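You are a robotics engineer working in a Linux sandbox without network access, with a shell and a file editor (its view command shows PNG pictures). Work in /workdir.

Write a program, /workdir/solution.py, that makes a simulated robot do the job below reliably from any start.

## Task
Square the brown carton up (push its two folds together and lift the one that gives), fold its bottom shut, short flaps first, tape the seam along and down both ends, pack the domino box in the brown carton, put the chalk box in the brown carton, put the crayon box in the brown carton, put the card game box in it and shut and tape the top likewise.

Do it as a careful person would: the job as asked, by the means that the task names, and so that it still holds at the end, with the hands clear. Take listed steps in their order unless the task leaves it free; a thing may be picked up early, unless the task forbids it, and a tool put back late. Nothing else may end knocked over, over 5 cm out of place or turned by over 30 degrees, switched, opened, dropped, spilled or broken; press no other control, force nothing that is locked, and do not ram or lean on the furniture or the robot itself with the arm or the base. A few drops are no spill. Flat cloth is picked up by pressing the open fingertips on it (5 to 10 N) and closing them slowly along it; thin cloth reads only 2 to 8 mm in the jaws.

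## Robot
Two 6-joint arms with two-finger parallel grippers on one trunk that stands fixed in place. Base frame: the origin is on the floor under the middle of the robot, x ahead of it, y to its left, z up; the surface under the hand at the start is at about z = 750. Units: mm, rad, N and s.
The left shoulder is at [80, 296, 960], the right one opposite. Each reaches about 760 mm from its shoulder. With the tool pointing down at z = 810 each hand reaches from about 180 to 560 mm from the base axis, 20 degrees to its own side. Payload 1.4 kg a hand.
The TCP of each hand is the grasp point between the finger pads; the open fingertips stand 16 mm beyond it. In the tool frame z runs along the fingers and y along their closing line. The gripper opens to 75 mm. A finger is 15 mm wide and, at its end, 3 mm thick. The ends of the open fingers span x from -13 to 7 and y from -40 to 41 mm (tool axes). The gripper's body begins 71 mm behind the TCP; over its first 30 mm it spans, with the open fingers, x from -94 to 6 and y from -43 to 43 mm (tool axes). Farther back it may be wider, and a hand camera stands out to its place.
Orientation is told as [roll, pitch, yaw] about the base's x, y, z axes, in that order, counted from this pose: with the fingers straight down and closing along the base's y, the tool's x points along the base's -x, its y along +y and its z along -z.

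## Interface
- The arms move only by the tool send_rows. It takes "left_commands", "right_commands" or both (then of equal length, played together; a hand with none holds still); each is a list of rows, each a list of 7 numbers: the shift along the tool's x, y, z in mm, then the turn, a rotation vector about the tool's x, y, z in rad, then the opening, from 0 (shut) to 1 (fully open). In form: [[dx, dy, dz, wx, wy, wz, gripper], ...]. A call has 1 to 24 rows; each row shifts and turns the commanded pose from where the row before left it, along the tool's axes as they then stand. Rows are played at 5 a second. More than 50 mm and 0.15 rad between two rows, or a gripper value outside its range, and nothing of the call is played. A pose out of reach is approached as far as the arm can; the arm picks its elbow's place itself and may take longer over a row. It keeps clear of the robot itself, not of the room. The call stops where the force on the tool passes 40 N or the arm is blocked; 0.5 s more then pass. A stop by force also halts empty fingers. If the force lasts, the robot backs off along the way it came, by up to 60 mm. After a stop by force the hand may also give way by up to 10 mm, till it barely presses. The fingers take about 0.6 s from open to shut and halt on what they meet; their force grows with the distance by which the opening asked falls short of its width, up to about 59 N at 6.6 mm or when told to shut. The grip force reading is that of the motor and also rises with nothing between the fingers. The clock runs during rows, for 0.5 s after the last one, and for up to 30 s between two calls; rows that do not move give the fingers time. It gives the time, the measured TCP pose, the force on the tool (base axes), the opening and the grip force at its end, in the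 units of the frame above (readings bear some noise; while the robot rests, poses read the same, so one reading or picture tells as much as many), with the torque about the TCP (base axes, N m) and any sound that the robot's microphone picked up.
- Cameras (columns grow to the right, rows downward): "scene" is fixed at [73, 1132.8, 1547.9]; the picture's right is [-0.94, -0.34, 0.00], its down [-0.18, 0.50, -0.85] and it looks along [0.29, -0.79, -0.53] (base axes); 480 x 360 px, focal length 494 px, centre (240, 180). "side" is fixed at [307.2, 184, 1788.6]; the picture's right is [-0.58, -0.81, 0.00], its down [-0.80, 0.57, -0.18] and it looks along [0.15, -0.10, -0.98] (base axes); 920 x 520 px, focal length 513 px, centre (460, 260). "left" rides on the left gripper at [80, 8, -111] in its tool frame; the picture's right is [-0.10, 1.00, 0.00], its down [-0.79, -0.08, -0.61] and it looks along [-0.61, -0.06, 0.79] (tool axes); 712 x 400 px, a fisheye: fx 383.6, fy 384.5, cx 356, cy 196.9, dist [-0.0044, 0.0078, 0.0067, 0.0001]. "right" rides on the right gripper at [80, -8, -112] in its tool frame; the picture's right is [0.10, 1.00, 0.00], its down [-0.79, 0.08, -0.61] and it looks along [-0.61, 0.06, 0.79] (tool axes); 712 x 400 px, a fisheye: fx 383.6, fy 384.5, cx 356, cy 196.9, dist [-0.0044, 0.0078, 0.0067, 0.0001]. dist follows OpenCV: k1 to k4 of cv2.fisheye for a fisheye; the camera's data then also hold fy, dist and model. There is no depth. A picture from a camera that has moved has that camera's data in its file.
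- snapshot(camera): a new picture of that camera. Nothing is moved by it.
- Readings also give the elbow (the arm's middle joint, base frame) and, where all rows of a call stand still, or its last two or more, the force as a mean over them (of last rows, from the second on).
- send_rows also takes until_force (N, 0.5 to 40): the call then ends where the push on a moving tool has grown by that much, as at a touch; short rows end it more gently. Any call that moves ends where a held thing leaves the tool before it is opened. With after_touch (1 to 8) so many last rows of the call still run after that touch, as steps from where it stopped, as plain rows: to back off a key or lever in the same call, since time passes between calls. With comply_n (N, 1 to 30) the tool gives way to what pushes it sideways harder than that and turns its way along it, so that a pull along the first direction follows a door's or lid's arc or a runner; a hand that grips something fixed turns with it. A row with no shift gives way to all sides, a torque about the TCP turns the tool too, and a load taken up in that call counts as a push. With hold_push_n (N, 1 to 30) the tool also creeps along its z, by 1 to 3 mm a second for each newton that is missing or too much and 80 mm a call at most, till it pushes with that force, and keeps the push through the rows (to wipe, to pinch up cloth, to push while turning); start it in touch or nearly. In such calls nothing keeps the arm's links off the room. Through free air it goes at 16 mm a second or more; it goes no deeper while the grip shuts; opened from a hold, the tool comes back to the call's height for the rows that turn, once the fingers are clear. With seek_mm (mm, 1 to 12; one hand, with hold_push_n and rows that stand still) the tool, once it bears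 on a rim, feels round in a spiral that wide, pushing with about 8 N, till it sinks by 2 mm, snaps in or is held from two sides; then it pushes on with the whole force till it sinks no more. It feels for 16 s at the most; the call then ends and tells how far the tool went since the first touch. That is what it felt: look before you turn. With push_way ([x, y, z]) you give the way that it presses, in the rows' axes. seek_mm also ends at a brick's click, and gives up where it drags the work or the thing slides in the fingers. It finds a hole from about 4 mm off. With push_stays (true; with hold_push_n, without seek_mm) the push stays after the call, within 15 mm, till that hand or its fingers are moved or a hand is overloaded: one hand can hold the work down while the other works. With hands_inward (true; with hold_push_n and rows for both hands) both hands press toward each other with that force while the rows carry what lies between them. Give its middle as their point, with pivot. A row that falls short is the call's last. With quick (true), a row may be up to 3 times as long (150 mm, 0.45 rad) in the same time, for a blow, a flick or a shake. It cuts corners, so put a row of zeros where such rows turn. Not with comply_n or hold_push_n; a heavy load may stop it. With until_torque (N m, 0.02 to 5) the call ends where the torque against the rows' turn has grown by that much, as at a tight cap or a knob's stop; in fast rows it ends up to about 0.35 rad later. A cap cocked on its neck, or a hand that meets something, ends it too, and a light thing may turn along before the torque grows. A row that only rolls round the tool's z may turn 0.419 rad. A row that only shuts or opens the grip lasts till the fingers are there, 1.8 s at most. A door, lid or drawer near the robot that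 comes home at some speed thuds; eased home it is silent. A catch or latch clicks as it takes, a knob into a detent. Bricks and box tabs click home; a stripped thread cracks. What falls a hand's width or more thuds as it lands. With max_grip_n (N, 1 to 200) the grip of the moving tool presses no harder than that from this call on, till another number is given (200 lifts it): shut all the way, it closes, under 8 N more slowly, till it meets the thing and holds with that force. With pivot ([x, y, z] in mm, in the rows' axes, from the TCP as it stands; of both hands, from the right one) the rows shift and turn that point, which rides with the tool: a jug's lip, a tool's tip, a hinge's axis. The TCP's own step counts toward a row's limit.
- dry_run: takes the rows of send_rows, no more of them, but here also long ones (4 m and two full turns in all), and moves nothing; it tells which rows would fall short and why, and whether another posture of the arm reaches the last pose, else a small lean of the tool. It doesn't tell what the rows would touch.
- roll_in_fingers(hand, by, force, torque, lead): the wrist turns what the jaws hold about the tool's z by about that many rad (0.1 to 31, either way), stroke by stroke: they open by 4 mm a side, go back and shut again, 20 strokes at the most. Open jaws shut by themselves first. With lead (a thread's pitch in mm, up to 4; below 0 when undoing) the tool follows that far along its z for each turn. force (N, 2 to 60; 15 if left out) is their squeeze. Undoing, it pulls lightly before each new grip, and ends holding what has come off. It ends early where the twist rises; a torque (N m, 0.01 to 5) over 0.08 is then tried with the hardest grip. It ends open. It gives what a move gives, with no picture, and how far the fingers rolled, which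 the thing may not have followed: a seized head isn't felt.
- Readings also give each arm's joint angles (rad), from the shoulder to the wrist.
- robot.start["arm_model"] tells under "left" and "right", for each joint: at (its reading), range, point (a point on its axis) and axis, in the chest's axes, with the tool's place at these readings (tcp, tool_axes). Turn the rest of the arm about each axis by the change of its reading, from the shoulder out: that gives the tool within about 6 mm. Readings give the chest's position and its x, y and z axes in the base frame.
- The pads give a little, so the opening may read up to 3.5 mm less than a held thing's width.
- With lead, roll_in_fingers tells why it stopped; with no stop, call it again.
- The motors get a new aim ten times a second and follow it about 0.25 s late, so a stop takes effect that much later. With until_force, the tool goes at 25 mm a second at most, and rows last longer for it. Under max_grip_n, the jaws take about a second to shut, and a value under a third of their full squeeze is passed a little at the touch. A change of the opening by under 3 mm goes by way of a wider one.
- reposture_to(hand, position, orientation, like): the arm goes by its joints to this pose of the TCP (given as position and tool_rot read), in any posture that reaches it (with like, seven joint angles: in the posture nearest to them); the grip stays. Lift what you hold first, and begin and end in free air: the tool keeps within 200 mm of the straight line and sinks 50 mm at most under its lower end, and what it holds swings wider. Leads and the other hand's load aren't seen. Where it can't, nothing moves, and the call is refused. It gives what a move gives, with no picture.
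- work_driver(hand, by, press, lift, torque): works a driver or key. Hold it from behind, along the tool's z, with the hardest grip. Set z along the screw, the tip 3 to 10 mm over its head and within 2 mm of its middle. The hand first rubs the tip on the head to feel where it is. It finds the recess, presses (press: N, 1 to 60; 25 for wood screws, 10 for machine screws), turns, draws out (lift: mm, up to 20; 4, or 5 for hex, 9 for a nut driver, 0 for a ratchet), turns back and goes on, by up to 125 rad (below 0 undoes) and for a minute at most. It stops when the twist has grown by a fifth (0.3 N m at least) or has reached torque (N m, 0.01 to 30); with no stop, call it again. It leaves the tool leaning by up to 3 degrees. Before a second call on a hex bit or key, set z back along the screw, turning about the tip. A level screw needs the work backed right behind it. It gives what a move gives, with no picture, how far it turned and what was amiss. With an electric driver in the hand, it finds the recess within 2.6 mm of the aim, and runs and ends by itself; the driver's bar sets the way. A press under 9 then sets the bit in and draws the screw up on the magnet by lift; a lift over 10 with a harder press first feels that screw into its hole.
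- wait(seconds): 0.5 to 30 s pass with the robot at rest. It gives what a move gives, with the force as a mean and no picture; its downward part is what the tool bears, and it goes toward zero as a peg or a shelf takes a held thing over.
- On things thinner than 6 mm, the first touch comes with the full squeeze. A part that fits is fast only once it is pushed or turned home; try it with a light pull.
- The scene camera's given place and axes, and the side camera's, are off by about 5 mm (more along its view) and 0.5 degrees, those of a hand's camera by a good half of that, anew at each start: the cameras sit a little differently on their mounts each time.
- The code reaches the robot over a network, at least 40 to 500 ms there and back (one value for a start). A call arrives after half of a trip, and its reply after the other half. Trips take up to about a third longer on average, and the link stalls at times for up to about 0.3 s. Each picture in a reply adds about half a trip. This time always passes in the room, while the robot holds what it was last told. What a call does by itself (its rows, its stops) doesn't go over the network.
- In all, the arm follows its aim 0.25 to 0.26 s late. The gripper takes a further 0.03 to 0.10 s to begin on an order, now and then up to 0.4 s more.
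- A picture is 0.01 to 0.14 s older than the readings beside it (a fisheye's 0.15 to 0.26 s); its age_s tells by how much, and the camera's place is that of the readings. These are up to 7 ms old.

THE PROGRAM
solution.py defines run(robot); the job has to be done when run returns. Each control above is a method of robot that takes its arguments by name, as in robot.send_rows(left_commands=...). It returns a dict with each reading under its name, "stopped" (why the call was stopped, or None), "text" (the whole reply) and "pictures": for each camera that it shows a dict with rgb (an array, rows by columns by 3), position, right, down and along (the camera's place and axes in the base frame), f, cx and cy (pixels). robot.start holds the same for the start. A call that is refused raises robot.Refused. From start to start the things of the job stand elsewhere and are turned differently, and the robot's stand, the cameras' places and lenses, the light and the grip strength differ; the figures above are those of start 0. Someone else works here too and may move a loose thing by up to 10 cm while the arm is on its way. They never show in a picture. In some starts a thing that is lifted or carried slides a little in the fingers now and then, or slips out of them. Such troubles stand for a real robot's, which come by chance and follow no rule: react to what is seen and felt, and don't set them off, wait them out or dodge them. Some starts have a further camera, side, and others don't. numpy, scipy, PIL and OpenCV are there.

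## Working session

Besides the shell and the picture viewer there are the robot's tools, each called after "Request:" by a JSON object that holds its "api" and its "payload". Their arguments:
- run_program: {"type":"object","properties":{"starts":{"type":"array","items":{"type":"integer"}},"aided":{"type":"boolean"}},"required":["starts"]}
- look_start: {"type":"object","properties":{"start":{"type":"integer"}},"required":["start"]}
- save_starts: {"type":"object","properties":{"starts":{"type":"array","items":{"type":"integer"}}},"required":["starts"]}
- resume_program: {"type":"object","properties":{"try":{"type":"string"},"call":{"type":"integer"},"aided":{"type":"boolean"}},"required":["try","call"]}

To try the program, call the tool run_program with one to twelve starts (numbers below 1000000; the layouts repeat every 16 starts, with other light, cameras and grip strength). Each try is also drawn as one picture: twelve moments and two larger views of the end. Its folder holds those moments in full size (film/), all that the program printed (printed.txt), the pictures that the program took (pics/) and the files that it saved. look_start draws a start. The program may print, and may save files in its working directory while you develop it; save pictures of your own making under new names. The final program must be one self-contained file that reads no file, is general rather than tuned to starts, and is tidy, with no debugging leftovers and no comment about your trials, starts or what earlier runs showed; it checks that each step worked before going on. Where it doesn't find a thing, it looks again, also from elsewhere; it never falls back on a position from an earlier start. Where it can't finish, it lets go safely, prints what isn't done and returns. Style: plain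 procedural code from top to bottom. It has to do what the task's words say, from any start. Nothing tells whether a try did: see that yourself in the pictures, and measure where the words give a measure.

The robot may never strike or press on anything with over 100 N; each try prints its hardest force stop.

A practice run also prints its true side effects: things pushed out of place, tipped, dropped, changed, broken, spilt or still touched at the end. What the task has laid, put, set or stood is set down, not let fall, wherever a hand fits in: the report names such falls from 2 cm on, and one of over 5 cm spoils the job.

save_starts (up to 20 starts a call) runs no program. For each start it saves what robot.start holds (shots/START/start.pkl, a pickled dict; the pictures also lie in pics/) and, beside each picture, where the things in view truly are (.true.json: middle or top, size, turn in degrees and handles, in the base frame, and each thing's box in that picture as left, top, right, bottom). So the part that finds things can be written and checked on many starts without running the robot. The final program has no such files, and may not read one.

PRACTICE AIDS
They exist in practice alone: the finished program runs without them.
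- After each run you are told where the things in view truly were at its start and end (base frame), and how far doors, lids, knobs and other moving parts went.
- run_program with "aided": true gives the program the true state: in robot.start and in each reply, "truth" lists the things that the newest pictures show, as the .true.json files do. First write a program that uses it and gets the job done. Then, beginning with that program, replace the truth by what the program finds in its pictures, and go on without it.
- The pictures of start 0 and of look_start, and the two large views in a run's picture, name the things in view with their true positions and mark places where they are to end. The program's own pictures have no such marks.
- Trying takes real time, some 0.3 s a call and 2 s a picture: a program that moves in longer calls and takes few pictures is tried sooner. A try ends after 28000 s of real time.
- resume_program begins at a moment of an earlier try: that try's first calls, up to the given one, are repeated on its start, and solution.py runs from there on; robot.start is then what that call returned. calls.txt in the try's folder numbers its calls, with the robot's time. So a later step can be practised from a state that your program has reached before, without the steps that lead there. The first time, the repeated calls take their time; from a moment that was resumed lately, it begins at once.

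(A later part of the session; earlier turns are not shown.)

Request:
{"api": "run_program", "payload": {"starts": [128,129,130,131,133,134,137,140,141,143], "aided": true}}

```text
start 128: the program ran to its end; ended at 1182 s after 794 calls; force stops 0; side effects: none; picture: runs/067_start128/film.png
truly, at the start (base frame, mm): brown carton middle [480.0, 166.0, 761.0], turned -90.0 degrees; domino box middle [538.0, 413.0, 777.0], turned -88.0 degrees; brown carton inside top [435.0, 166.0, 832.0], turned -90.0 degrees; chalk box middle [390.0, -139.0, 774.0], turned 2.0 degrees; crayon box middle [426.0, 330.0, 773.0], turned -171.0 degrees; card game box middle [562.0, -149.0, 771.0], turned -14.0 degrees; brown carton back bottom flap middle [394.0, 26.0, 770.0], turned to 0.0 degrees (shut 90.0, open 0.0); brown carton left bottom flap middle [398.0, 196.0, 767.0], turned to 0.0 degrees (shut 90.0, open 0.0); brown carton back wall middle [480.0, 26.0, 770.0], turned to 178.0 degrees (shut 90.0, open 0.0); brown carton front bottom flap middle [394.0, 166.0, 761.0], turned to 0.0 degrees (shut 90.0, open 0.0); black work board middle [480.0, 96.0, 754.0], turned -90.0 degrees; brown carton left wall middle [480.0, 196.0, 767.0], turned to 2.0 degrees (shut 90.0, open 0.0); brown carton back top flap middle [567.0, 26.0, 770.0], turned to 0.0 degrees (shut 90.0, open 0.0); base tier left door middle [436.0, 587.0, 871.0], turned to 0.0 degrees (shut 0.0, open 150.0); brown carton left top flap middle [563.0, 196.0, 767.0], turned to 0.0 degrees (shut 90.0, open 0.0); red tape gun middle [489.0, -263.0, 788.0], turned 0.0 degrees
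truly, at the end (base frame, mm): brown carton middle [435.0, 75.0, 811.0], turned -29.0 degrees; brown carton left top flap middle [343.0, 45.0, 858.0], turned to 90.0 degrees (shut 90.0, open 0.0); brown carton left wall middle [312.0, 62.0, 811.0], turned to 89.1 degrees (shut 90.0, open 0.0); brown carton front top flap middle [417.0, 44.0, 862.0], turned to 90.3 degrees (shut 90.0, open 0.0); brown carton back top flap middle [384.0, -20.0, 862.0], turned to 90.2 degrees (shut 90.0, open 0.0); brown carton back wall middle [366.0, -51.0, 811.0], turned to 90.9 degrees (shut 90.0, open 0.0); brown carton right top flap middle [458.0, -21.0, 858.0], turned to 90.0 degrees (shut 90.0, open 0.0); red tape gun middle [491.0, -265.0, 788.0], turned 1.0 degrees; brown carton right wall middle [489.0, -38.0, 811.0], turned to 89.1 degrees (shut 90.0, open 0.0); black work board middle [480.0, 96.0, 754.0], turned -90.0 degrees
truly, parts that move: brown carton back bottom flap turns from 90 (shut) to 0 (open) degrees: 0 at the start, -0.6 to 90.3 on the way, 90 at the end; brown carton left bottom flap turns from 90 (shut) to 0 (open) degrees: 0 at the start, 0 to 146.2 on the way, 89.7 at the end; brown carton back wall turns from 90 (shut) to 0 (open) degrees: 178 at the start, 45 to 178 on the way, 90.9 at the end; brown carton front bottom flap turns from 90 (shut) to 0 (open) degrees: 0 at the start, 0 to 90.3 on the way, 90 at the end; brown carton left wall turns from 90 (shut) to 0 (open) degrees: 2 at the start, 2 to 135 on the way, 89.1 at the end; brown carton back top flap turns from 90 (shut) to 0 (open) degrees: 0 at the start, -2.4 to 90.4 on the way, 90.2 at the end; base tier left door turns from 0 (shut) to 150 (open) degrees: 0 at the start, 0 to 0 on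 the way, 0 at the end; brown carton left top flap turns from 90 (shut) to 0 (open) degrees: 0 at the start, -1.4 to 138.9 on the way, 90 at the end
All steps are done.
t 1180.5 cpu 71 MB 302 C 401 12 811 top -0.00 -0.00 1.00 az 151 th 89 b ? ? ? ? t 90 90 90 90

start 129: the program ran to its end; ended at 992 s after 564 calls; force stops 0; side effects: none; picture: runs/067_start129/film.png
truly, at the start (base frame, mm): brown carton middle [390.0, -20.0, 761.0], turned -90.0 degrees; domino box middle [510.0, 218.0, 777.0], turned 137.0 degrees; brown carton inside top [345.0, -20.0, 832.0], turned -90.0 degrees; chalk box middle [345.0, -323.0, 774.0], turned 108.0 degrees; crayon box middle [341.0, 237.0, 773.0], turned -31.0 degrees; card game box middle [497.0, -297.0, 771.0], turned -7.0 degrees; base tier left door middle [343.0, 380.0, 871.0], turned to 0.0 degrees (shut 0.0, open 150.0); base tier left snap bead middle [221.0, 583.0, 967.0], slid to 0.0 (shut 0.0, open 4.0); base tier left side panel middle [220.0, 583.0, 872.0], turned to 90.0 degrees (shut 0.0, open 90.0); base tier front snap bead middle [453.0, 382.0, 967.0], slid to 0.0 (shut 0.0, open 4.0); base tier door frame middle [453.0, 379.0, 846.0], turned to 90.0 degrees (shut 0.0, open 90.0); brown carton back bottom flap middle [304.0, -160.0, 770.0], turned to 0.0 degrees (shut 90.0, open 0.0); brown carton right bottom flap middle [308.0, -190.0, 763.0], turned to -0.0 degrees (shut 90.0, open 0.0); brown carton back wall middle [390.0, -160.0, 770.0], turned to 178.0 degrees (shut 90.0, open 0.0); brown carton right wall middle [390.0, -190.0, 763.0], turned to 2.0 degrees (shut 90.0, open 0.0); black work board middle [390.0, -90.0, 754.0], turned -90.0 degrees
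truly, at the end (base frame, mm): brown carton middle [444.0, 59.0, 811.0], turned -30.0 degrees; brown carton left top flap middle [352.0, 30.0, 858.0], turned to 89.8 degrees (shut 90.0, open 0.0); brown carton back top flap middle [392.0, -36.0, 862.0], turned to 90.2 degrees (shut 90.0, open 0.0); brown carton left wall middle [321.0, 47.0, 811.0], turned to 88.8 degrees (shut 90.0, open 0.0); brown carton back wall middle [374.0, -67.0, 811.0], turned to 91.2 degrees (shut 90.0, open 0.0); brown carton front top flap middle [426.0, 28.0, 862.0], turned to 89.7 degrees (shut 90.0, open 0.0); base tier left door middle [353.0, 362.0, 871.0], turned to 0.0 degrees (shut 0.0, open 150.0); base tier front snap bead middle [462.0, 366.0, 967.0], slid to 0.0 (shut 0.0, open 4.0); brown carton right top flap middle [466.0, -38.0, 858.0], turned to 89.8 degrees (shut 90.0, open 0.0); black work board middle [390.0, -90.0, 754.0], turned -90.0 degrees; brown carton right wall middle [497.0, -55.0, 811.0], turned to 88.8 degrees (shut 90.0, open 0.0); base tier door frame middle [462.0, 364.0, 846.0], turned to 90.0 degrees (shut 0.0, open 90.0); red tape gun middle [551.0, -334.0, 788.0], turned 120.0 degrees; base tier right door middle [571.0, 366.0, 871.0], turned to 0.0 degrees (shut 0.0, open 150.0); base tier left side panel middle [223.0, 560.0, 872.0], turned to 90.0 degrees (shut 0.0, open 90.0)
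truly, parts that move: base tier left door turns from 0 (shut) to 150 (open) degrees: 0 at the start, 0 to 0 on the way, 0 at the end; base tier left snap bead slides from 0 (shut) to 4 (open) mm: 0 at the start, 0 to 0 on the way, 0 at the end; base tier left side panel turns from 0 (shut) to 90 (open) degrees: 90 at the start, 90 to 90 on the way, 90 at the end; base tier front snap bead slides from 0 (shut) to 4 (open) mm: 0 at the start, 0 to 0 on the way, 0 at the end; base tier door frame turns from 0 (shut) to 90 (open) degrees: 90 at the start, 90 to 90 on the way, 90 at the end; brown carton back bottom flap turns from 90 (shut) to 0 (open) degrees: 0 at the start, 0 to 90.3 on the way, 90 at the end; brown carton right bottom flap turns from 90 (shut) to 0 (open) degrees: -0 at the start, -0 to 142.5 on the way, 89.7 at the end; brown carton back wall turns from 90 (shut) to 0 (open) degrees: 178 at the start, 45 to 178 on the way, 91.2 at the end
Gave up (the tape gun does not lie in its place). Not done: put the tape gun back; end
t 991.5 cpu 51 MB 301 C 409 -4 811 top 0.00 0.00 1.00 az 150 th 89 b ? ? ? ? t 90 90 90 90

start 130: the program ran to its end; ended at 1586 s after 827 calls; force stops 0; side effects: none; picture: runs/067_start130/film.png
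truly, at the start (base frame, mm): brown carton middle [490.0, 80.0, 761.0], turned -90.0 degrees; domino box middle [629.0, 297.0, 777.0], turned 171.0 degrees; brown carton inside top [445.0, 80.0, 832.0], turned -90.0 degrees; chalk box middle [423.0, -220.0, 774.0], turned 179.0 degrees; crayon box middle [482.0, 348.0, 773.0], turned 139.0 degrees; card game box middle [535.0, -225.0, 771.0], turned 5.0 degrees; brown carton left bottom flap middle [408.0, 110.0, 767.0], turned to 0.0 degrees (shut 90.0, open 0.0); brown carton front bottom flap middle [404.0, 80.0, 761.0], turned to 0.0 degrees (shut 90.0, open 0.0); brown carton back bottom flap middle [404.0, -60.0, 770.0], turned to 0.0 degrees (shut 90.0, open 0.0); brown carton left wall middle [490.0, 110.0, 767.0], turned to 2.0 degrees (shut 90.0, open 0.0); brown carton back wall middle [490.0, -60.0, 770.0], turned to 178.0 degrees (shut 90.0, open 0.0); black work board middle [490.0, 10.0, 754.0], turned -90.0 degrees; brown carton left top flap middle [572.0, 110.0, 767.0], turned to 0.0 degrees (shut 90.0, open 0.0); brown carton front top flap middle [576.0, 80.0, 761.0], turned to 0.0 degrees (shut 90.0, open 0.0); base tier left door middle [436.0, 487.0, 871.0], turned to 0.0 degrees (shut 0.0, open 150.0); brown carton back top flap middle [576.0, -60.0, 770.0], turned to 0.0 degrees (shut 90.0, open 0.0)
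truly, at the end (base frame, mm): brown carton middle [438.0, 68.0, 811.0], turned -30.0 degrees; brown carton left top flap middle [345.0, 39.0, 858.0], turned to 90.0 degrees (shut 90.0, open 0.0); brown carton left wall middle [314.0, 56.0, 811.0], turned to 89.2 degrees (shut 90.0, open 0.0); brown carton front top flap middle [420.0, 38.0, 862.0], turned to 90.3 degrees (shut 90.0, open 0.0); brown carton back top flap middle [385.0, -26.0, 862.0], turned to 90.2 degrees (shut 90.0, open 0.0); brown carton right top flap middle [460.0, -28.0, 858.0], turned to 90.0 degrees (shut 90.0, open 0.0); brown carton back wall middle [367.0, -57.0, 811.0], turned to 90.8 degrees (shut 90.0, open 0.0); red tape gun middle [498.0, -350.0, 788.0], turned -1.0 degrees; brown carton right wall middle [491.0, -45.0, 811.0], turned to 89.2 degrees (shut 90.0, open 0.0); black work board middle [490.0, 10.0, 754.0], turned -90.0 degrees; base tier left door middle [436.0, 487.0, 871.0], turned to 0.0 degrees (shut 0.0, open 150.0)
truly, parts that move: brown carton left bottom flap turns from 90 (shut) to 0 (open) degrees: 0 at the start, 0 to 144.8 on the way, 89.7 at the end; brown carton front bottom flap turns from 90 (shut) to 0 (open) degrees: 0 at the start, 0 to 90.3 on the way, 90 at the end; brown carton back bottom flap turns from 90 (shut) to 0 (open) degrees: 0 at the start, -0.8 to 90.3 on the way, 90 at the end; brown carton left wall turns from 90 (shut) to 0 (open) degrees: 2 at the start, 2 to 135 on the way, 89.2 at the end; brown carton back wall turns from 90 (shut) to 0 (open) degrees: 178 at the start, 45 to 178 on the way, 90.8 at the end; brown carton left top flap turns from 90 (shut) to 0 (open) degrees: 0 at the start, -1 to 140.8 on the way, 90 at the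 end; brown carton front top flap turns from 90 (shut) to 0 (open) degrees: 0 at the start, 0 to 90.3 on the way, 90.3 at the end; base tier left door turns from 0 (shut) to 150 (open) degrees: 0 at the start, 0 to 0 on the way, 0 at the end
All steps are done.
t 1582.9 cpu 72 MB 305 C 402 6 811 top 0.00 0.00 1.00 az 150 th 89 b ? ? ? ? t 90 90 90 90

start 131: the program ran to its end; ended at 1059 s after 766 calls; force stops 0; side effects: none; picture: runs/067_start131/film.png
truly, at the start (base frame, mm): brown carton middle [440.0, 80.0, 761.0], turned -90.0 degrees; domino box middle [585.0, 321.0, 777.0], turned -88.0 degrees; brown carton inside top [395.0, 80.0, 832.0], turned -90.0 degrees; chalk box middle [302.0, -210.0, 774.0], turned -137.0 degrees; crayon box middle [411.0, 298.0, 773.0], turned -72.0 degrees; card game box middle [509.0, -221.0, 771.0], turned -80.0 degrees; brown carton back bottom flap middle [354.0, -60.0, 770.0], turned to 0.0 degrees (shut 90.0, open 0.0); brown carton right bottom flap middle [358.0, -90.0, 763.0], turned to -0.0 degrees (shut 90.0, open 0.0); brown carton back wall middle [440.0, -60.0, 770.0], turned to 178.0 degrees (shut 90.0, open 0.0); brown carton right wall middle [440.0, -90.0, 763.0], turned to 2.0 degrees (shut 90.0, open 0.0); brown carton left bottom flap middle [358.0, 110.0, 767.0], turned to 0.0 degrees (shut 90.0, open 0.0); brown carton front bottom flap middle [354.0, 80.0, 761.0], turned to 0.0 degrees (shut 90.0, open 0.0); black work board middle [440.0, 10.0, 754.0], turned -90.0 degrees; brown carton left wall middle [440.0, 110.0, 767.0], turned to 2.0 degrees (shut 90.0, open 0.0); base tier left door middle [395.0, 485.0, 871.0], turned to 0.0 degrees (shut 0.0, open 150.0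); brown carton right top flap middle [522.0, -90.0, 763.0], turned to -0.0 degrees (shut 90.0, open 0.0)
truly, at the end (base frame, mm): brown carton middle [440.0, 82.0, 811.0], turned -30.0 degrees; brown carton left top flap middle [347.0, 53.0, 858.0], turned to 89.8 degrees (shut 90.0, open 0.0); brown carton left wall middle [316.0, 70.0, 811.0], turned to 89.5 degrees (shut 90.0, open 0.0); brown carton front top flap middle [422.0, 51.0, 862.0], turned to 90.0 degrees (shut 90.0, open 0.0); brown carton back top flap middle [387.0, -12.0, 862.0], turned to 90.1 degrees (shut 90.0, open 0.0); red tape gun middle [453.0, -352.0, 788.0], turned 0.0 degrees; brown carton right top flap middle [462.0, -13.0, 858.0], turned to 89.8 degrees (shut 90.0, open 0.0); brown carton back wall middle [370.0, -43.0, 811.0], turned to 90.5 degrees (shut 90.0, open 0.0); black work board middle [440.0, 10.0, 754.0], turned -90.0 degrees; brown carton right wall middle [493.0, -31.0, 811.0], turned to 89.5 degrees (shut 90.0, open 0.0); base tier left door middle [395.0, 485.0, 871.0], turned to 0.0 degrees (shut 0.0, open 150.0); base tier front snap bead middle [504.0, 489.0, 967.0], slid to 0.0 (shut 0.0, open 4.0)
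truly, parts that move: brown carton back bottom flap turns from 90 (shut) to 0 (open) degrees: 0 at the start, 0 to 90.3 on the way, 90 at the end; brown carton right bottom flap turns from 90 (shut) to 0 (open) degrees: -0 at the start, -0 to 144.2 on the way, 89.7 at the end; brown carton back wall turns from 90 (shut) to 0 (open) degrees: 178 at the start, 45 to 178 on the way, 90.5 at the end; brown carton right wall turns from 90 (shut) to 0 (open) degrees: 2 at the start, 2 to 135 on the way, 89.5 at the end; brown carton left bottom flap turns from 90 (shut) to 0 (open) degrees: 0 at the start, 0 to 140.7 on the way, 89.7 at the end; brown carton front bottom flap turns from 90 (shut) to 0 (open) degrees: 0 at the start, 0 to 90.4 on the way, 90 at the end; brown carton left wall turns from 90 (shut) to 0 (open) degrees: 2 at the start, 2 to 135 on the way, 89.5 at the end; base tier left door turns from 0 (shut) to 150 (open) degrees: 0 at the start, 0 to 0 on the way, 0 at the end
All steps are done.
t 1058.4 cpu 65 MB 301 C 405 20 811 top -0.00 0.00 1.00 az 150 th 90 b ? ? ? ? t 90 90 90 90

start 133: the program ran to its end; ended at 951 s after 600 calls; force stops 0; side effects: none; picture: runs/067_start133/film.png
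truly, at the start (base frame, mm): brown carton middle [390.0, 80.0, 761.0], turned -90.0 degrees; domino box middle [474.0, 288.0, 777.0], turned 108.0 degrees; brown carton inside top [345.0, 80.0, 832.0], turned -90.0 degrees; chalk box middle [397.0, -232.0, 774.0], turned 91.0 degrees; crayon box middle [268.0, 286.0, 773.0], turned 16.0 degrees; card game box middle [501.0, -226.0, 771.0], turned 34.0 degrees; brown carton back bottom flap middle [304.0, -60.0, 770.0], turned to 0.0 degrees (shut 90.0, open 0.0); brown carton back wall middle [390.0, -60.0, 770.0], turned to 178.0 degrees (shut 90.0, open 0.0); brown carton left bottom flap middle [308.0, 110.0, 767.0], turned to 0.0 degrees (shut 90.0, open 0.0); black work board middle [390.0, 10.0, 754.0], turned -90.0 degrees; brown carton left wall middle [390.0, 110.0, 767.0], turned to 2.0 degrees (shut 90.0, open 0.0); brown carton back top flap middle [476.0, -60.0, 770.0], turned to 0.0 degrees (shut 90.0, open 0.0); brown carton front bottom flap middle [304.0, 80.0, 761.0], turned to 0.0 degrees (shut 90.0, open 0.0); brown carton left top flap middle [472.0, 110.0, 767.0], turned to 0.0 degrees (shut 90.0, open 0.0); base tier left door middle [356.0, 481.0, 871.0], turned to 0.0 degrees (shut 0.0, open 150.0); base tier front snap bead middle [465.0, 487.0, 967.0], slid to 0.0 (shut 0.0, open 4.0)
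truly, at the end (base frame, mm): brown carton middle [441.0, 73.0, 811.0], turned -29.0 degrees; brown carton left top flap middle [349.0, 41.0, 858.0], turned to 90.0 degrees (shut 90.0, open 0.0); brown carton left wall middle [318.0, 58.0, 811.0], turned to 89.0 degrees (shut 90.0, open 0.0); brown carton front top flap middle [424.0, 41.0, 862.0], turned to 90.3 degrees (shut 90.0, open 0.0); red tape gun middle [399.0, -351.0, 788.0], turned 0.0 degrees; brown carton back top flap middle [391.0, -23.0, 862.0], turned to 90.1 degrees (shut 90.0, open 0.0); brown carton right top flap middle [465.0, -23.0, 858.0], turned to 90.0 degrees (shut 90.0, open 0.0); brown carton back wall middle [374.0, -54.0, 811.0], turned to 91.0 degrees (shut 90.0, open 0.0); black work board middle [390.0, 10.0, 754.0], turned -90.0 degrees; base tier left door middle [356.0, 481.0, 871.0], turned to 0.0 degrees (shut 0.0, open 150.0); brown carton right wall middle [496.0, -40.0, 811.0], turned to 89.0 degrees (shut 90.0, open 0.0); base tier front snap bead middle [465.0, 487.0, 967.0], slid to 0.0 (shut 0.0, open 4.0)
truly, parts that move: brown carton back bottom flap turns from 90 (shut) to 0 (open) degrees: 0 at the start, 0 to 90.3 on the way, 90 at the end; brown carton back wall turns from 90 (shut) to 0 (open) degrees: 178 at the start, 45 to 178 on the way, 91 at the end; brown carton left bottom flap turns from 90 (shut) to 0 (open) degrees: 0 at the start, 0 to 142.5 on the way, 89.7 at the end; brown carton left wall turns from 90 (shut) to 0 (open) degrees: 2 at the start, 2 to 135 on the way, 89 at the end; brown carton back top flap turns from 90 (shut) to 0 (open) degrees: 0 at the start, -3.3 to 90.4 on the way, 90.1 at the end; brown carton front bottom flap turns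 from 90 (shut) to 0 (open) degrees: 0 at the start, 0 to 90.4 on the way, 90 at the end; brown carton left top flap turns from 90 (shut) to 0 (open) degrees: 0 at the start, 0 to 140.8 on the way, 90 at the end; base tier left door turns from 0 (shut) to 150 (open) degrees: 0 at the start, 0 to 0 on the way, 0 at the end
All steps are done.
t 950.0 cpu 53 MB 301 C 407 9 811 top -0.00 -0.00 1.00 az 151 th 89 b ? ? ? ? t 90 90 90 90

start 134: the program ran to its end; ended at 1047 s after 619 calls; force stops 0; side effects: none; picture: runs/067_start134/film.png
truly, at the start (base frame, mm): brown carton middle [491.0, 112.0, 761.0], turned -84.0 degrees; domino box middle [574.0, 377.0, 777.0], turned -128.0 degrees; brown carton inside top [447.0, 108.0, 832.0], turned -84.0 degrees; chalk box middle [327.0, -137.0, 774.0], turned 112.0 degrees; crayon box middle [377.0, 282.0, 773.0], turned -128.0 degrees; card game box middle [535.0, -175.0, 771.0], turned 5.0 degrees; base tier left door middle [436.0, 537.0, 871.0], turned to 0.0 degrees (shut 0.0, open 150.0); base tier left snap bead middle [312.0, 738.0, 967.0], slid to 0.0 (shut 0.0, open 4.0); base tier left side panel middle [310.0, 738.0, 872.0], turned to 90.0 degrees (shut 0.0, open 90.0); brown carton back bottom flap middle [420.0, -36.0, 770.0], turned to 0.0 degrees (shut 90.0, open 0.0); brown carton front bottom flap middle [406.0, 103.0, 761.0], turned to 0.0 degrees (shut 90.0, open 0.0); base tier front snap bead middle [545.0, 539.0, 967.0], slid to 0.0 (shut 0.0, open 4.0); brown carton left bottom flap middle [406.0, 134.0, 767.0], turned to 0.0 degrees (shut 90.0, open 0.0); brown carton back wall middle [506.0, -27.0, 770.0], turned to 178.0 degrees (shut 90.0, open 0.0);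 base tier door frame middle [545.0, 537.0, 846.0], turned to 90.0 degrees (shut 0.0, open 90.0); black work board middle [490.0, 60.0, 754.0], turned -90.0 degrees
truly, at the end (base frame, mm): brown carton middle [442.0, 88.0, 811.0], turned -29.0 degrees; brown carton left top flap middle [350.0, 56.0, 858.0], turned to 89.8 degrees (shut 90.0, open 0.0); brown carton left wall middle [318.0, 73.0, 811.0], turned to 89.3 degrees (shut 90.0, open 0.0); brown carton front top flap middle [425.0, 56.0, 862.0], turned to 89.8 degrees (shut 90.0, open 0.0); brown carton back top flap middle [391.0, -8.0, 862.0], turned to 90.1 degrees (shut 90.0, open 0.0); brown carton right top flap middle [466.0, -8.0, 858.0], turned to 89.8 degrees (shut 90.0, open 0.0); brown carton back wall middle [374.0, -39.0, 811.0], turned to 90.7 degrees (shut 90.0, open 0.0); red tape gun middle [503.0, -302.0, 788.0], turned 0.0 degrees; brown carton right wall middle [497.0, -25.0, 811.0], turned to 89.3 degrees (shut 90.0, open 0.0); black work board middle [490.0, 60.0, 754.0], turned -90.0 degrees
truly, parts that move: base tier left door turns from 0 (shut) to 150 (open) degrees: 0 at the start, 0 to 0 on the way, 0 at the end; base tier left snap bead slides from 0 (shut) to 4 (open) mm: 0 at the start, 0 to 0 on the way, 0 at the end; base tier left side panel turns from 0 (shut) to 90 (open) degrees: 90 at the start, 90 to 90 on the way, 90 at the end; brown carton back bottom flap turns from 90 (shut) to 0 (open) degrees: 0 at the start, -1.5 to 90.3 on the way, 90 at the end; brown carton front bottom flap turns from 90 (shut) to 0 (open) degrees: 0 at the start, -1.5 to 90.4 on the way, 90 at the end; base tier front snap bead slides from 0 (shut) to 4 (open) mm: 0 at the start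, 0 to 0 on the way, 0 at the end; brown carton left bottom flap turns from 90 (shut) to 0 (open) degrees: 0 at the start, 0 to 142.6 on the way, 89.7 at the end; brown carton back wall turns from 90 (shut) to 0 (open) degrees: 178 at the start, 45 to 178 on the way, 90.7 at the end
All steps are done.
t 1044.9 cpu 56 MB 301 C 408 24 811 top 0.00 -0.00 1.00 az 151 th 89 b ? ? ? ? t 90 90 90 90

start 137: the program ran to its end; ended at 1062 s after 671 calls; force stops 0; side effects: none; picture: runs/067_start137/film.png
truly, at the start (base frame, mm): brown carton middle [390.0, 80.0, 761.0], turned -90.0 degrees; domino box middle [513.0, 315.0, 777.0], turned -112.0 degrees; brown carton inside top [345.0, 80.0, 832.0], turned -90.0 degrees; chalk box middle [235.0, -83.0, 774.0], turned -96.0 degrees; crayon box middle [234.0, 249.0, 773.0], turned 110.0 degrees; card game box middle [515.0, -232.0, 771.0], turned 25.0 degrees; brown carton left bottom flap middle [308.0, 110.0, 767.0], turned to 0.0 degrees (shut 90.0, open 0.0); brown carton left wall middle [390.0, 110.0, 767.0], turned to 2.0 degrees (shut 90.0, open 0.0); brown carton back bottom flap middle [304.0, -60.0, 770.0], turned to 0.0 degrees (shut 90.0, open 0.0); brown carton front bottom flap middle [304.0, 80.0, 761.0], turned to 0.0 degrees (shut 90.0, open 0.0); brown carton left top flap middle [472.0, 110.0, 767.0], turned to 0.0 degrees (shut 90.0, open 0.0); brown carton back wall middle [390.0, -60.0, 770.0], turned to 178.0 degrees (shut 90.0, open 0.0); brown carton front top flap middle [476.0, 80.0, 761.0], turned to 0.0 degrees (shut 90.0, open 0.0); black work board middle [390.0, 10.0, 754.0], turned -90.0 degrees; base tier left door middle [358.0, 484.0, 871.0],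 turned to 0.0 degrees (shut 0.0, open 150.0); base tier front snap bead middle [467.0, 485.0, 967.0], slid to 0.0 (shut 0.0, open 4.0)
truly, at the end (base frame, mm): brown carton middle [432.0, 71.0, 811.0], turned -31.0 degrees; brown carton left top flap middle [339.0, 42.0, 858.0], turned to 90.0 degrees (shut 90.0, open 0.0); brown carton left wall middle [308.0, 60.0, 811.0], turned to 89.0 degrees (shut 90.0, open 0.0); brown carton front top flap middle [413.0, 40.0, 862.0], turned to 90.3 degrees (shut 90.0, open 0.0); red tape gun middle [400.0, -350.0, 788.0], turned 1.0 degrees; brown carton back top flap middle [379.0, -24.0, 862.0], turned to 90.2 degrees (shut 90.0, open 0.0); brown carton right top flap middle [453.0, -26.0, 858.0], turned to 90.0 degrees (shut 90.0, open 0.0); brown carton back wall middle [361.0, -54.0, 811.0], turned to 91.0 degrees (shut 90.0, open 0.0); black work board middle [390.0, 10.0, 754.0], turned -90.0 degrees; base tier left door middle [358.0, 484.0, 871.0], turned to 0.0 degrees (shut 0.0, open 150.0); brown carton right wall middle [484.0, -44.0, 811.0], turned to 89.0 degrees (shut 90.0, open 0.0); base tier front snap bead middle [467.0, 485.0, 967.0], slid to 0.0 (shut 0.0, open 4.0)
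truly, parts that move: brown carton left bottom flap turns from 90 (shut) to 0 (open) degrees: 0 at the start, 0 to 146.4 on the way, 89.7 at the end; brown carton left wall turns from 90 (shut) to 0 (open) degrees: 2 at the start, 2 to 135 on the way, 89 at the end; brown carton back bottom flap turns from 90 (shut) to 0 (open) degrees: 0 at the start, -1.6 to 90.3 on the way, 90 at the end; brown carton front bottom flap turns from 90 (shut) to 0 (open) degrees: 0 at the start, 0 to 90.4 on the way, 90 at the end; brown carton left top flap turns from 90 (shut) to 0 (open) degrees: 0 at the start, 0 to 140.8 on the way, 90 at the end; brown carton back wall turns from 90 (shut) to 0 (open) degrees: 178 at the start, 45 to 178 on the way, 91 at the end; brown carton front top flap turns from 90 (shut) to 0 (open) degrees: 0 at the start, -0.8 to 90.3 on the way, 90.3 at the end; base tier left door turns from 0 (shut) to 150 (open) degrees: 0 at the start, 0 to 0 on the way, 0 at the end
All steps are done.
t 1060.0 cpu 57 MB 306 C 396 8 811 top -0.00 -0.00 1.00 az 150 th 89 b ? ? ? ? t 90 90 90 90

start 140: the program ran to its end; ended at 921 s after 634 calls; force stops 0; side effects: none; picture: runs/067_start140/film.png
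truly, at the start (base frame, mm): brown carton middle [390.0, -20.0, 761.0], turned -90.0 degrees; domino box middle [459.0, 255.0, 777.0], turned -44.0 degrees; brown carton inside top [345.0, -20.0, 832.0], turned -90.0 degrees; chalk box middle [249.0, -311.0, 774.0], turned 36.0 degrees; crayon box middle [334.0, 135.0, 773.0], turned -38.0 degrees; card game box middle [435.0, -325.0, 771.0], turned 5.0 degrees; brown carton back bottom flap middle [304.0, -160.0, 770.0], turned to 0.0 degrees (shut 90.0, open 0.0); brown carton back wall middle [390.0, -160.0, 770.0], turned to 178.0 degrees (shut 90.0, open 0.0); brown carton left bottom flap middle [308.0, 10.0, 767.0], turned to 0.0 degrees (shut 90.0, open 0.0); brown carton front bottom flap middle [304.0, -20.0, 761.0], turned to 0.0 degrees (shut 90.0, open 0.0); brown carton left wall middle [390.0, 10.0, 767.0], turned to 2.0 degrees (shut 90.0, open 0.0); brown carton back top flap middle [476.0, -160.0, 770.0], turned to 0.0 degrees (shut 90.0, open 0.0); black work board middle [390.0, -90.0, 754.0], turned -90.0 degrees; brown carton left top flap middle [472.0, 10.0, 767.0], turned to 0.0 degrees (shut 90.0, open 0.0); brown carton front top flap middle [476.0, -20.0, 761.0], turned to 0.0 degrees (shut 90.0, open 0.0); red tape gun middle [398.0, -450.0, 788.0], turned 0.0 degrees
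truly, at the end (base frame, mm): brown carton middle [435.0, 56.0, 811.0], turned -29.0 degrees; brown carton left top flap middle [343.0, 25.0, 858.0], turned to 90.0 degrees (shut 90.0, open 0.0); brown carton back top flap middle [384.0, -39.0, 862.0], turned to 90.2 degrees (shut 90.0, open 0.0); brown carton left wall middle [312.0, 42.0, 811.0], turned to 89.1 degrees (shut 90.0, open 0.0); brown carton back wall middle [366.0, -71.0, 811.0], turned to 90.9 degrees (shut 90.0, open 0.0); brown carton front top flap middle [418.0, 25.0, 862.0], turned to 90.3 degrees (shut 90.0, open 0.0); base tier left door middle [336.0, 387.0, 871.0], turned to 0.0 degrees (shut 0.0, open 150.0); brown carton right top flap middle [458.0, -40.0, 858.0], turned to 90.0 degrees (shut 90.0, open 0.0); base tier front snap bead middle [445.0, 389.0, 967.0], slid to 0.0 (shut 0.0, open 4.0); black work board middle [390.0, -90.0, 754.0], turned -90.0 degrees; brown carton right wall middle [490.0, -57.0, 811.0], turned to 89.1 degrees (shut 90.0, open 0.0); base tier door frame middle [445.0, 387.0, 846.0], turned to 90.0 degrees (shut 0.0, open 90.0); red tape gun middle [400.0, -451.0, 788.0], turned 4.0 degrees; base tier right door middle [554.0, 387.0, 871.0], turned to 0.0 degrees (shut 0.0, open 150.0)
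truly, parts that move: brown carton back bottom flap turns from 90 (shut) to 0 (open) degrees: 0 at the start, -1.4 to 90.3 on the way, 90 at the end; brown carton back wall turns from 90 (shut) to 0 (open) degrees: 178 at the start, 45 to 178 on the way, 90.9 at the end; brown carton left bottom flap turns from 90 (shut) to 0 (open) degrees: 0 at the start, 0 to 147.9 on the way, 89.7 at the end; brown carton front bottom flap turns from 90 (shut) to 0 (open) degrees: 0 at the start, -1.3 to 90.3 on the way, 90 at the end; brown carton left wall turns from 90 (shut) to 0 (open) degrees: 2 at the start, 2 to 135 on the way, 89.1 at the end; brown carton back top flap turns from 90 (shut) to 0 (open) degrees: 0 at the start, -2.3 to 90.4 on the way, 90.2 at the end; brown carton left top flap turns from 90 (shut) to 0 (open) degrees: 0 at the start, -1.3 to 140.8 on the way, 90 at the end; brown carton front top flap turns from 90 (shut) to 0 (open) degrees: 0 at the start, -0.1 to 90.3 on the way, 90.3 at the end
All steps are done.
t 920.5 cpu 54 MB 303 C 401 -7 811 top 0.00 0.00 1.00 az 151 th 89 b ? ? ? ? t 90 90 90 90

start 141: the program ran to its end; ended at 918 s after 605 calls; force stops 0; side effects: none; picture: runs/067_start141/film.png
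truly, at the start (base frame, mm): brown carton middle [390.0, 30.0, 761.0], turned -90.0 degrees; domino box middle [472.0, 263.0, 777.0], turned -18.0 degrees; brown carton inside top [345.0, 30.0, 832.0], turned -90.0 degrees; chalk box middle [388.0, -270.0, 774.0], turned -113.0 degrees; crayon box middle [324.0, 309.0, 773.0], turned -149.0 degrees; card game box middle [510.0, -277.0, 771.0], turned 163.0 degrees; brown carton back bottom flap middle [304.0, -110.0, 770.0], turned to 0.0 degrees (shut 90.0, open 0.0); brown carton back wall middle [390.0, -110.0, 770.0], turned to 178.0 degrees (shut 90.0, open 0.0); black work board middle [390.0, -40.0, 754.0], turned -90.0 degrees; brown carton front bottom flap middle [304.0, 30.0, 761.0], turned to 0.0 degrees (shut 90.0, open 0.0); brown carton back top flap middle [476.0, -110.0, 770.0], turned to 0.0 degrees (shut 90.0, open 0.0); brown carton left bottom flap middle [308.0, 60.0, 767.0], turned to 0.0 degrees (shut 90.0, open 0.0); brown carton left wall middle [390.0, 60.0, 767.0], turned to 2.0 degrees (shut 90.0, open 0.0); brown carton front top flap middle [476.0, 30.0, 761.0], turned to 0.0 degrees (shut 90.0, open 0.0); brown carton left top flap middle [472.0, 60.0, 767.0], turned to 0.0 degrees (shut 90.0, open 0.0); red tape gun middle [398.0, -400.0, 788.0], turned 0.0 degrees
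truly, at the end (base frame, mm): brown carton middle [442.0, 86.0, 811.0], turned -29.0 degrees; brown carton left top flap middle [350.0, 55.0, 858.0], turned to 89.9 degrees (shut 90.0, open 0.0); brown carton left wall middle [319.0, 72.0, 811.0], turned to 89.7 degrees (shut 90.0, open 0.0); brown carton front top flap middle [425.0, 55.0, 862.0], turned to 90.2 degrees (shut 90.0, open 0.0); brown carton back top flap middle [391.0, -9.0, 862.0], turned to 90.2 degrees (shut 90.0, open 0.0); red tape gun middle [399.0, -400.0, 788.0], turned 1.0 degrees; brown carton right top flap middle [466.0, -9.0, 858.0], turned to 89.9 degrees (shut 90.0, open 0.0); brown carton back wall middle [374.0, -40.0, 811.0], turned to 90.3 degrees (shut 90.0, open 0.0); base tier left door middle [344.0, 438.0, 871.0], turned to 0.0 degrees (shut 0.0, open 150.0); base tier front snap bead middle [453.0, 439.0, 967.0], slid to 0.0 (shut 0.0, open 4.0); black work board middle [390.0, -40.0, 754.0], turned -90.0 degrees; brown carton right wall middle [497.0, -26.0, 811.0], turned to 89.7 degrees (shut 90.0, open 0.0); base tier door frame middle [453.0, 437.0, 846.0], turned to 90.0 degrees (shut 0.0, open 90.0)
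truly, parts that move: brown carton back bottom flap turns from 90 (shut) to 0 (open) degrees: 0 at the start, 0 to 90.3 on the way, 90 at the end; brown carton back wall turns from 90 (shut) to 0 (open) degrees: 178 at the start, 45 to 178 on the way, 90.3 at the end; brown carton front bottom flap turns from 90 (shut) to 0 (open) degrees: 0 at the start, 0 to 90.3 on the way, 90.1 at the end; brown carton back top flap turns from 90 (shut) to 0 (open) degrees: 0 at the start, -2.6 to 90.3 on the way, 90.2 at the end; brown carton left bottom flap turns from 90 (shut) to 0 (open) degrees: 0 at the start, 0 to 143.1 on the way, 89.7 at the end; brown carton left wall turns from 90 (shut) to 0 (open) degrees: 2 at the start, 2 to 135 on the way, 89.7 at the end; brown carton front top flap turns from 90 (shut) to 0 (open) degrees: 0 at the start, 0 to 90.3 on the way, 90.2 at the end; brown carton left top flap turns from 90 (shut) to 0 (open) degrees: 0 at the start, -0.9 to 140.7 on the way, 89.9 at the end
All steps are done.
t 916.6 cpu 53 MB 300 C 408 23 811 top 0.00 0.00 1.00 az 151 th 90 b ? ? ? ? t 90 90 90 90

start 143: the program ran to its end; ended at 940 s after 707 calls; force stops 0; side effects: none; picture: runs/067_start143/film.png
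truly, at the start (base frame, mm): brown carton middle [390.0, 30.0, 761.0], turned -90.0 degrees; domino box middle [478.0, 226.0, 777.0], turned -77.0 degrees; brown carton inside top [345.0, 30.0, 832.0], turned -90.0 degrees; chalk box middle [213.0, -34.0, 774.0], turned -99.0 degrees; crayon box middle [359.0, 306.0, 773.0], turned 56.0 degrees; card game box middle [435.0, -275.0, 771.0], turned 5.0 degrees; brown carton back bottom flap middle [304.0, -110.0, 770.0], turned to 0.0 degrees (shut 90.0, open 0.0); brown carton back wall middle [390.0, -110.0, 770.0], turned to 178.0 degrees (shut 90.0, open 0.0); base tier left door middle [336.0, 437.0, 871.0], turned to 0.0 degrees (shut 0.0, open 150.0); black work board middle [390.0, -40.0, 754.0], turned -90.0 degrees; base tier front snap bead middle [445.0, 439.0, 967.0], slid to 0.0 (shut 0.0, open 4.0); brown carton front bottom flap middle [304.0, 30.0, 761.0], turned to 0.0 degrees (shut 90.0, open 0.0); brown carton back top flap middle [476.0, -110.0, 770.0], turned to 0.0 degrees (shut 90.0, open 0.0); brown carton left bottom flap middle [308.0, 60.0, 767.0], turned to 0.0 degrees (shut 90.0, open 0.0); brown carton left wall middle [390.0, 60.0, 767.0], turned to 2.0 degrees (shut 90.0, open 0.0); base tier door frame middle [445.0, 437.0, 846.0], turned to 90.0 degrees (shut 0.0, open 90.0)
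truly, at the end (base frame, mm): brown carton middle [435.0, 82.0, 811.0], turned -29.0 degrees; brown carton left top flap middle [344.0, 51.0, 858.0], turned to 90.0 degrees (shut 90.0, open 0.0); brown carton left wall middle [312.0, 67.0, 811.0], turned to 88.8 degrees (shut 90.0, open 0.0); brown carton front top flap middle [418.0, 50.0, 862.0], turned to 90.3 degrees (shut 90.0, open 0.0); brown carton back top flap middle [385.0, -14.0, 862.0], turned to 90.2 degrees (shut 90.0, open 0.0); red tape gun middle [401.0, -402.0, 788.0], turned 0.0 degrees; brown carton right top flap middle [459.0, -15.0, 858.0], turned to 90.0 degrees (shut 90.0, open 0.0); brown carton back wall middle [367.0, -45.0, 811.0], turned to 91.2 degrees (shut 90.0, open 0.0); base tier left door middle [336.0, 437.0, 871.0], turned to 0.0 degrees (shut 0.0, open 150.0); base tier front snap bead middle [445.0, 439.0, 967.0], slid to 0.0 (shut 0.0, open 4.0); black work board middle [390.0, -40.0, 754.0], turned -90.0 degrees; brown carton right wall middle [490.0, -31.0, 811.0], turned to 88.8 degrees (shut 90.0, open 0.0); base tier door frame middle [445.0, 437.0, 846.0], turned to 90.0 degrees (shut 0.0, open 90.0)
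truly, parts that move: brown carton back bottom flap turns from 90 (shut) to 0 (open) degrees: 0 at the start, -1.3 to 90.3 on the way, 90 at the end; brown carton back wall turns from 90 (shut) to 0 (open) degrees: 178 at the start, 45 to 178 on the way, 91.2 at the end; base tier left door turns from 0 (shut) to 150 (open) degrees: 0 at the start, 0 to 0 on the way, 0 at the end; base tier front snap bead slides from 0 (shut) to 4 (open) mm: 0 at the start, 0 to 0 on the way, 0 at the end; brown carton front bottom flap turns from 90 (shut) to 0 (open) degrees: 0 at the start, 0 to 90.4 on the way, 90 at the end; brown carton back top flap turns from 90 (shut) to 0 (open) degrees: 0 at the start, -2.1 to 90.4 on the way, 90.2 at the end; brown carton left bottom flap turns from 90 (shut) to 0 (open) degrees: 0 at the start, 0 to 143 on the way, 89.7 at the end; brown carton left wall turns from 90 (shut) to 0 (open) degrees: 2 at the start, 2 to 135 on the way, 88.8 at the end
All steps are done.
t 939.9 cpu 57 MB 301 C 401 18 811 top 0.00 -0.00 1.00 az 151 th 89 b ? ? ? ? t 90 90 90 90
```

```bash
cd /workdir; ls runs | tail -15; for r in runs/067_*; do echo == $r; grep -E "FAIL|roller|Gave" $r/vis.txt | cut -c1-200 | head -20; done
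```

```text
062_start127
063_start114
064_start114
065_start114
066_start114
067_start128
067_start129
067_start130
067_start131
067_start133
067_start134
067_start137
067_start140
067_start141
067_start143
== runs/067_start128
7 c48 FAIL chalk box find_box e -1.0 12.6 0.8  ((0.99),[(0.80),(0.30)]) cpu1
10 c74 FAIL crayon box find_box e -0.1 10.3 -0.2  ((2.00),[(0.67),(0.35)]) cpu1
19 c154 FAIL card game box see_box e 0.0 0.0 0.0  ((1.42),[(0.42),(0.12)]) cpu2
20 c159 FAIL card game box see_box e -0.6 12.1 2.7  ((1.04),[(0.65),(0.17)]) cpu0
37 c339 FAIL roller -7 true -1.3 0.55 cpu1
44 c431 FAIL domino box see_box e -0.9 11.6 0.3  ((1.55),[(0.66),(0.46)]) cpu0
45 c436 FAIL domino box see_box e -0.5 12.0 -0.1  ((1.78),[(0.73),(0.38)]) cpu0
46 c443 FAIL domino box see_box e -1.6 12.7 -0.1  ((2.05),[(0.74),(0.46)]) cpu0
51 c488 FAIL chalk box see_box e -1.5 13.1 -0.1  ((1.81),[(0.80),(0.23)]) cpu0
53 c499 FAIL chalk box see_box e -1.1 12.6 -0.2  ((1.85),[(0.70),(0.21)]) cpu0
55 c510 FAIL chalk box see_box e -0.8 13.1 0.7  ((1.68),[(0.74),(0.18)]) cpu0
56 c517 FAIL chalk box see_box e -1.4 13.1 -0.3  ((1.81),[(0.80),(0.24)]) cpu0
58 c529 FAIL chalk box see_box e -1.1 12.6 -0.2  ((1.84),[(0.71),(0.22)]) cpu0
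60 c539 FAIL chalk box see_box e -1.6 13.2 -0.4  ((1.84),[(0.8),(0.23)]) cpu0
61 c546 FAIL chalk box see_box e -0.7 13.2 0.8  ((1.67),[(0.75),(0.15)]) cpu0
62 c552 FAIL chalk box see_box e -0.9 12.8 0.5  ((1.80),[(0.69),(0.14)]) cpu0
65 c581 FAIL crayon box see_box e -1.2 7.8 -0.1  ((2.01),[(0.85),(0.17)]) cpu0
79 c716 ok roller -9 true -4.7 0.65 cpu1
== runs/067_start129
19 c185 ok roller -10 true -7.7 0.65 cpu1
46 c480 ok roller 0 true 2.1 0.65 cpu1
46 c509 FAIL back_off Stopped('stopped in row 24 (right hand): the held thing left the tool; the commanded pose is now the measured one') put_gun_down:779<apply_tape:876<attempt:27 None cpu0
50 c537 FAIL back_off Stopped('the right hand cannot reach') approach:125<grip_gun:715<carry_gun_home:786<attempt:27 None cpu0
51 c545 FAIL back_off Stopped('the right hand cannot reach') approach:125<grip_gun:715<carry_gun_home:786<attempt:27 None cpu0
52 c553 FAIL back_off Stopped('the right hand cannot reach') approach:125<grip_gun:715<carry_gun_home:786<attempt:27 None cpu0
53 c561 FAIL back_off Trouble('the tape gun does not lie in its place') put_gun_back:799<run:1003 None cpu0
== runs/067_start130
27 c254 ok roller -4 true -3.7 0.79 cpu1
29 c301 FAIL is_taped False [(1.0),(0.22),(1.0)] cpu0
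30 c306 FAIL carton 880.0 e 1.1 2.5 -0.1 flaps 49 85 58 85 true 90 90 90 90 ((0.60),[(0.6),(0.6)]) cpu1
34 c338 ok roller -2 true -1.8 0.55 cpu0
66 c666 ok roller -7 true -4.5 0.81 cpu1
68 c713 FAIL is_taped False [(1.0),(0.0),(1.0)] cpu0
69 c718 FAIL carton 811.3 e 1.2 2.4 0.3 flaps 45 84 52 85 true 90 90 90 90 ((0.61),[(0.62),(0.62)]) cpu1
73 c750 ok roller -4 true -2.3 0.49 cpu1
== runs/067_start131
27 c255 ok roller -5 true -7.6 0.57 cpu1
34 c351 FAIL back_off Stopped('stopped in row 3 (left hand): the held thing left the tool; the commanded pose is now the measured one') grip_box:215<pick_box:230<put_in_carton:924<attempt:27 None cpu0
40 c404 FAIL back_off Stopped('stopped in row 10 (left hand): the held thing left the tool; the commanded pose is now the measured one') put_in_carton:928<attempt:27 None cpu0
54 c523 FAIL back_off Stopped('stopped in row 8 (left hand): the held thing left the tool; the commanded pose is now the measured one') put_in_carton:928<attempt:27 None cpu0
72 c690 ok roller -3 true -3.5 0.64 cpu0
== runs/067_start133
25 c236 ok roller 8 true 10.7 0.68 cpu1
52 c524 ok roller -5 true -4.5 0.77 cpu1
== runs/067_start134
5 c26 FAIL chalk box see_box e 2.0 -8.6 0.2  ((1.04),[(0.81),(0.52)]) cpu2
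6 c33 FAIL chalk box see_box e 2.0 -9.1 0.2  ((1.18),[(0.80),(0.34)]) cpu0
27 c258 ok roller -4 true -6.4 0.61 cpu1
54 c543 ok roller 0 true -2.1 0.68 cpu0
== runs/067_start137
25 c240 ok roller -9 true -11.3 0.77 cpu1
43 c434 FAIL back_off Stopped('an arm fell short') approach:125<grip_box:190<pick_box:230<put_in_carton:924<attempt:27 None cpu0
61 c594 ok roller -10 true -8.5 0.67 cpu0
== runs/067_start140
25 c241 ok roller -12 true -9.9 0.66 cpu1
55 c556 ok roller -9 true -9.8 0.77 cpu1
59 c623 FAIL back_off Stopped('stopped in row 1 (right hand): the held thing left the tool; the commanded pose is now the measured one') lay_gun:740<carry_gun_home:787<attempt:27 None cpu0
== runs/067_start141
25 c235 ok roller -5 true -4.1 0.55 cpu1
52 c528 ok roller -6 true -5.9 0.69 cpu1
== runs/067_start143
11 c75 FAIL chalk box see_box e -2.2 8.4 0.8  ((1.06),[(0.74),(0.34)]) cpu0
13 c87 FAIL chalk box see_box e -1.5 7.3 1.3  ((1.05),[(0.79),(0.38)]) cpu0
16 c105 FAIL chalk box see_box e -1.4 7.8 0.6  ((1.13),[(0.77),(0.44)]) cpu0
18 c118 FAIL chalk box see_box e -0.6 7.4 0.7  ((1.13),[(0.76),(0.47)]) cpu0
21 c136 FAIL chalk box see_box e -2.7 7.6 2.0  ((1.17),[(0.66),(0.34)]) cpu0
22 c142 FAIL chalk box see_box e -3.3 6.7 2.0  ((1.33),[(0.50),(0.30)]) cpu0
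38 c323 ok roller -5 true -9.5 0.82 cpu0
68 c631 ok roller -8 true -10.4 0.86 cpu0
```

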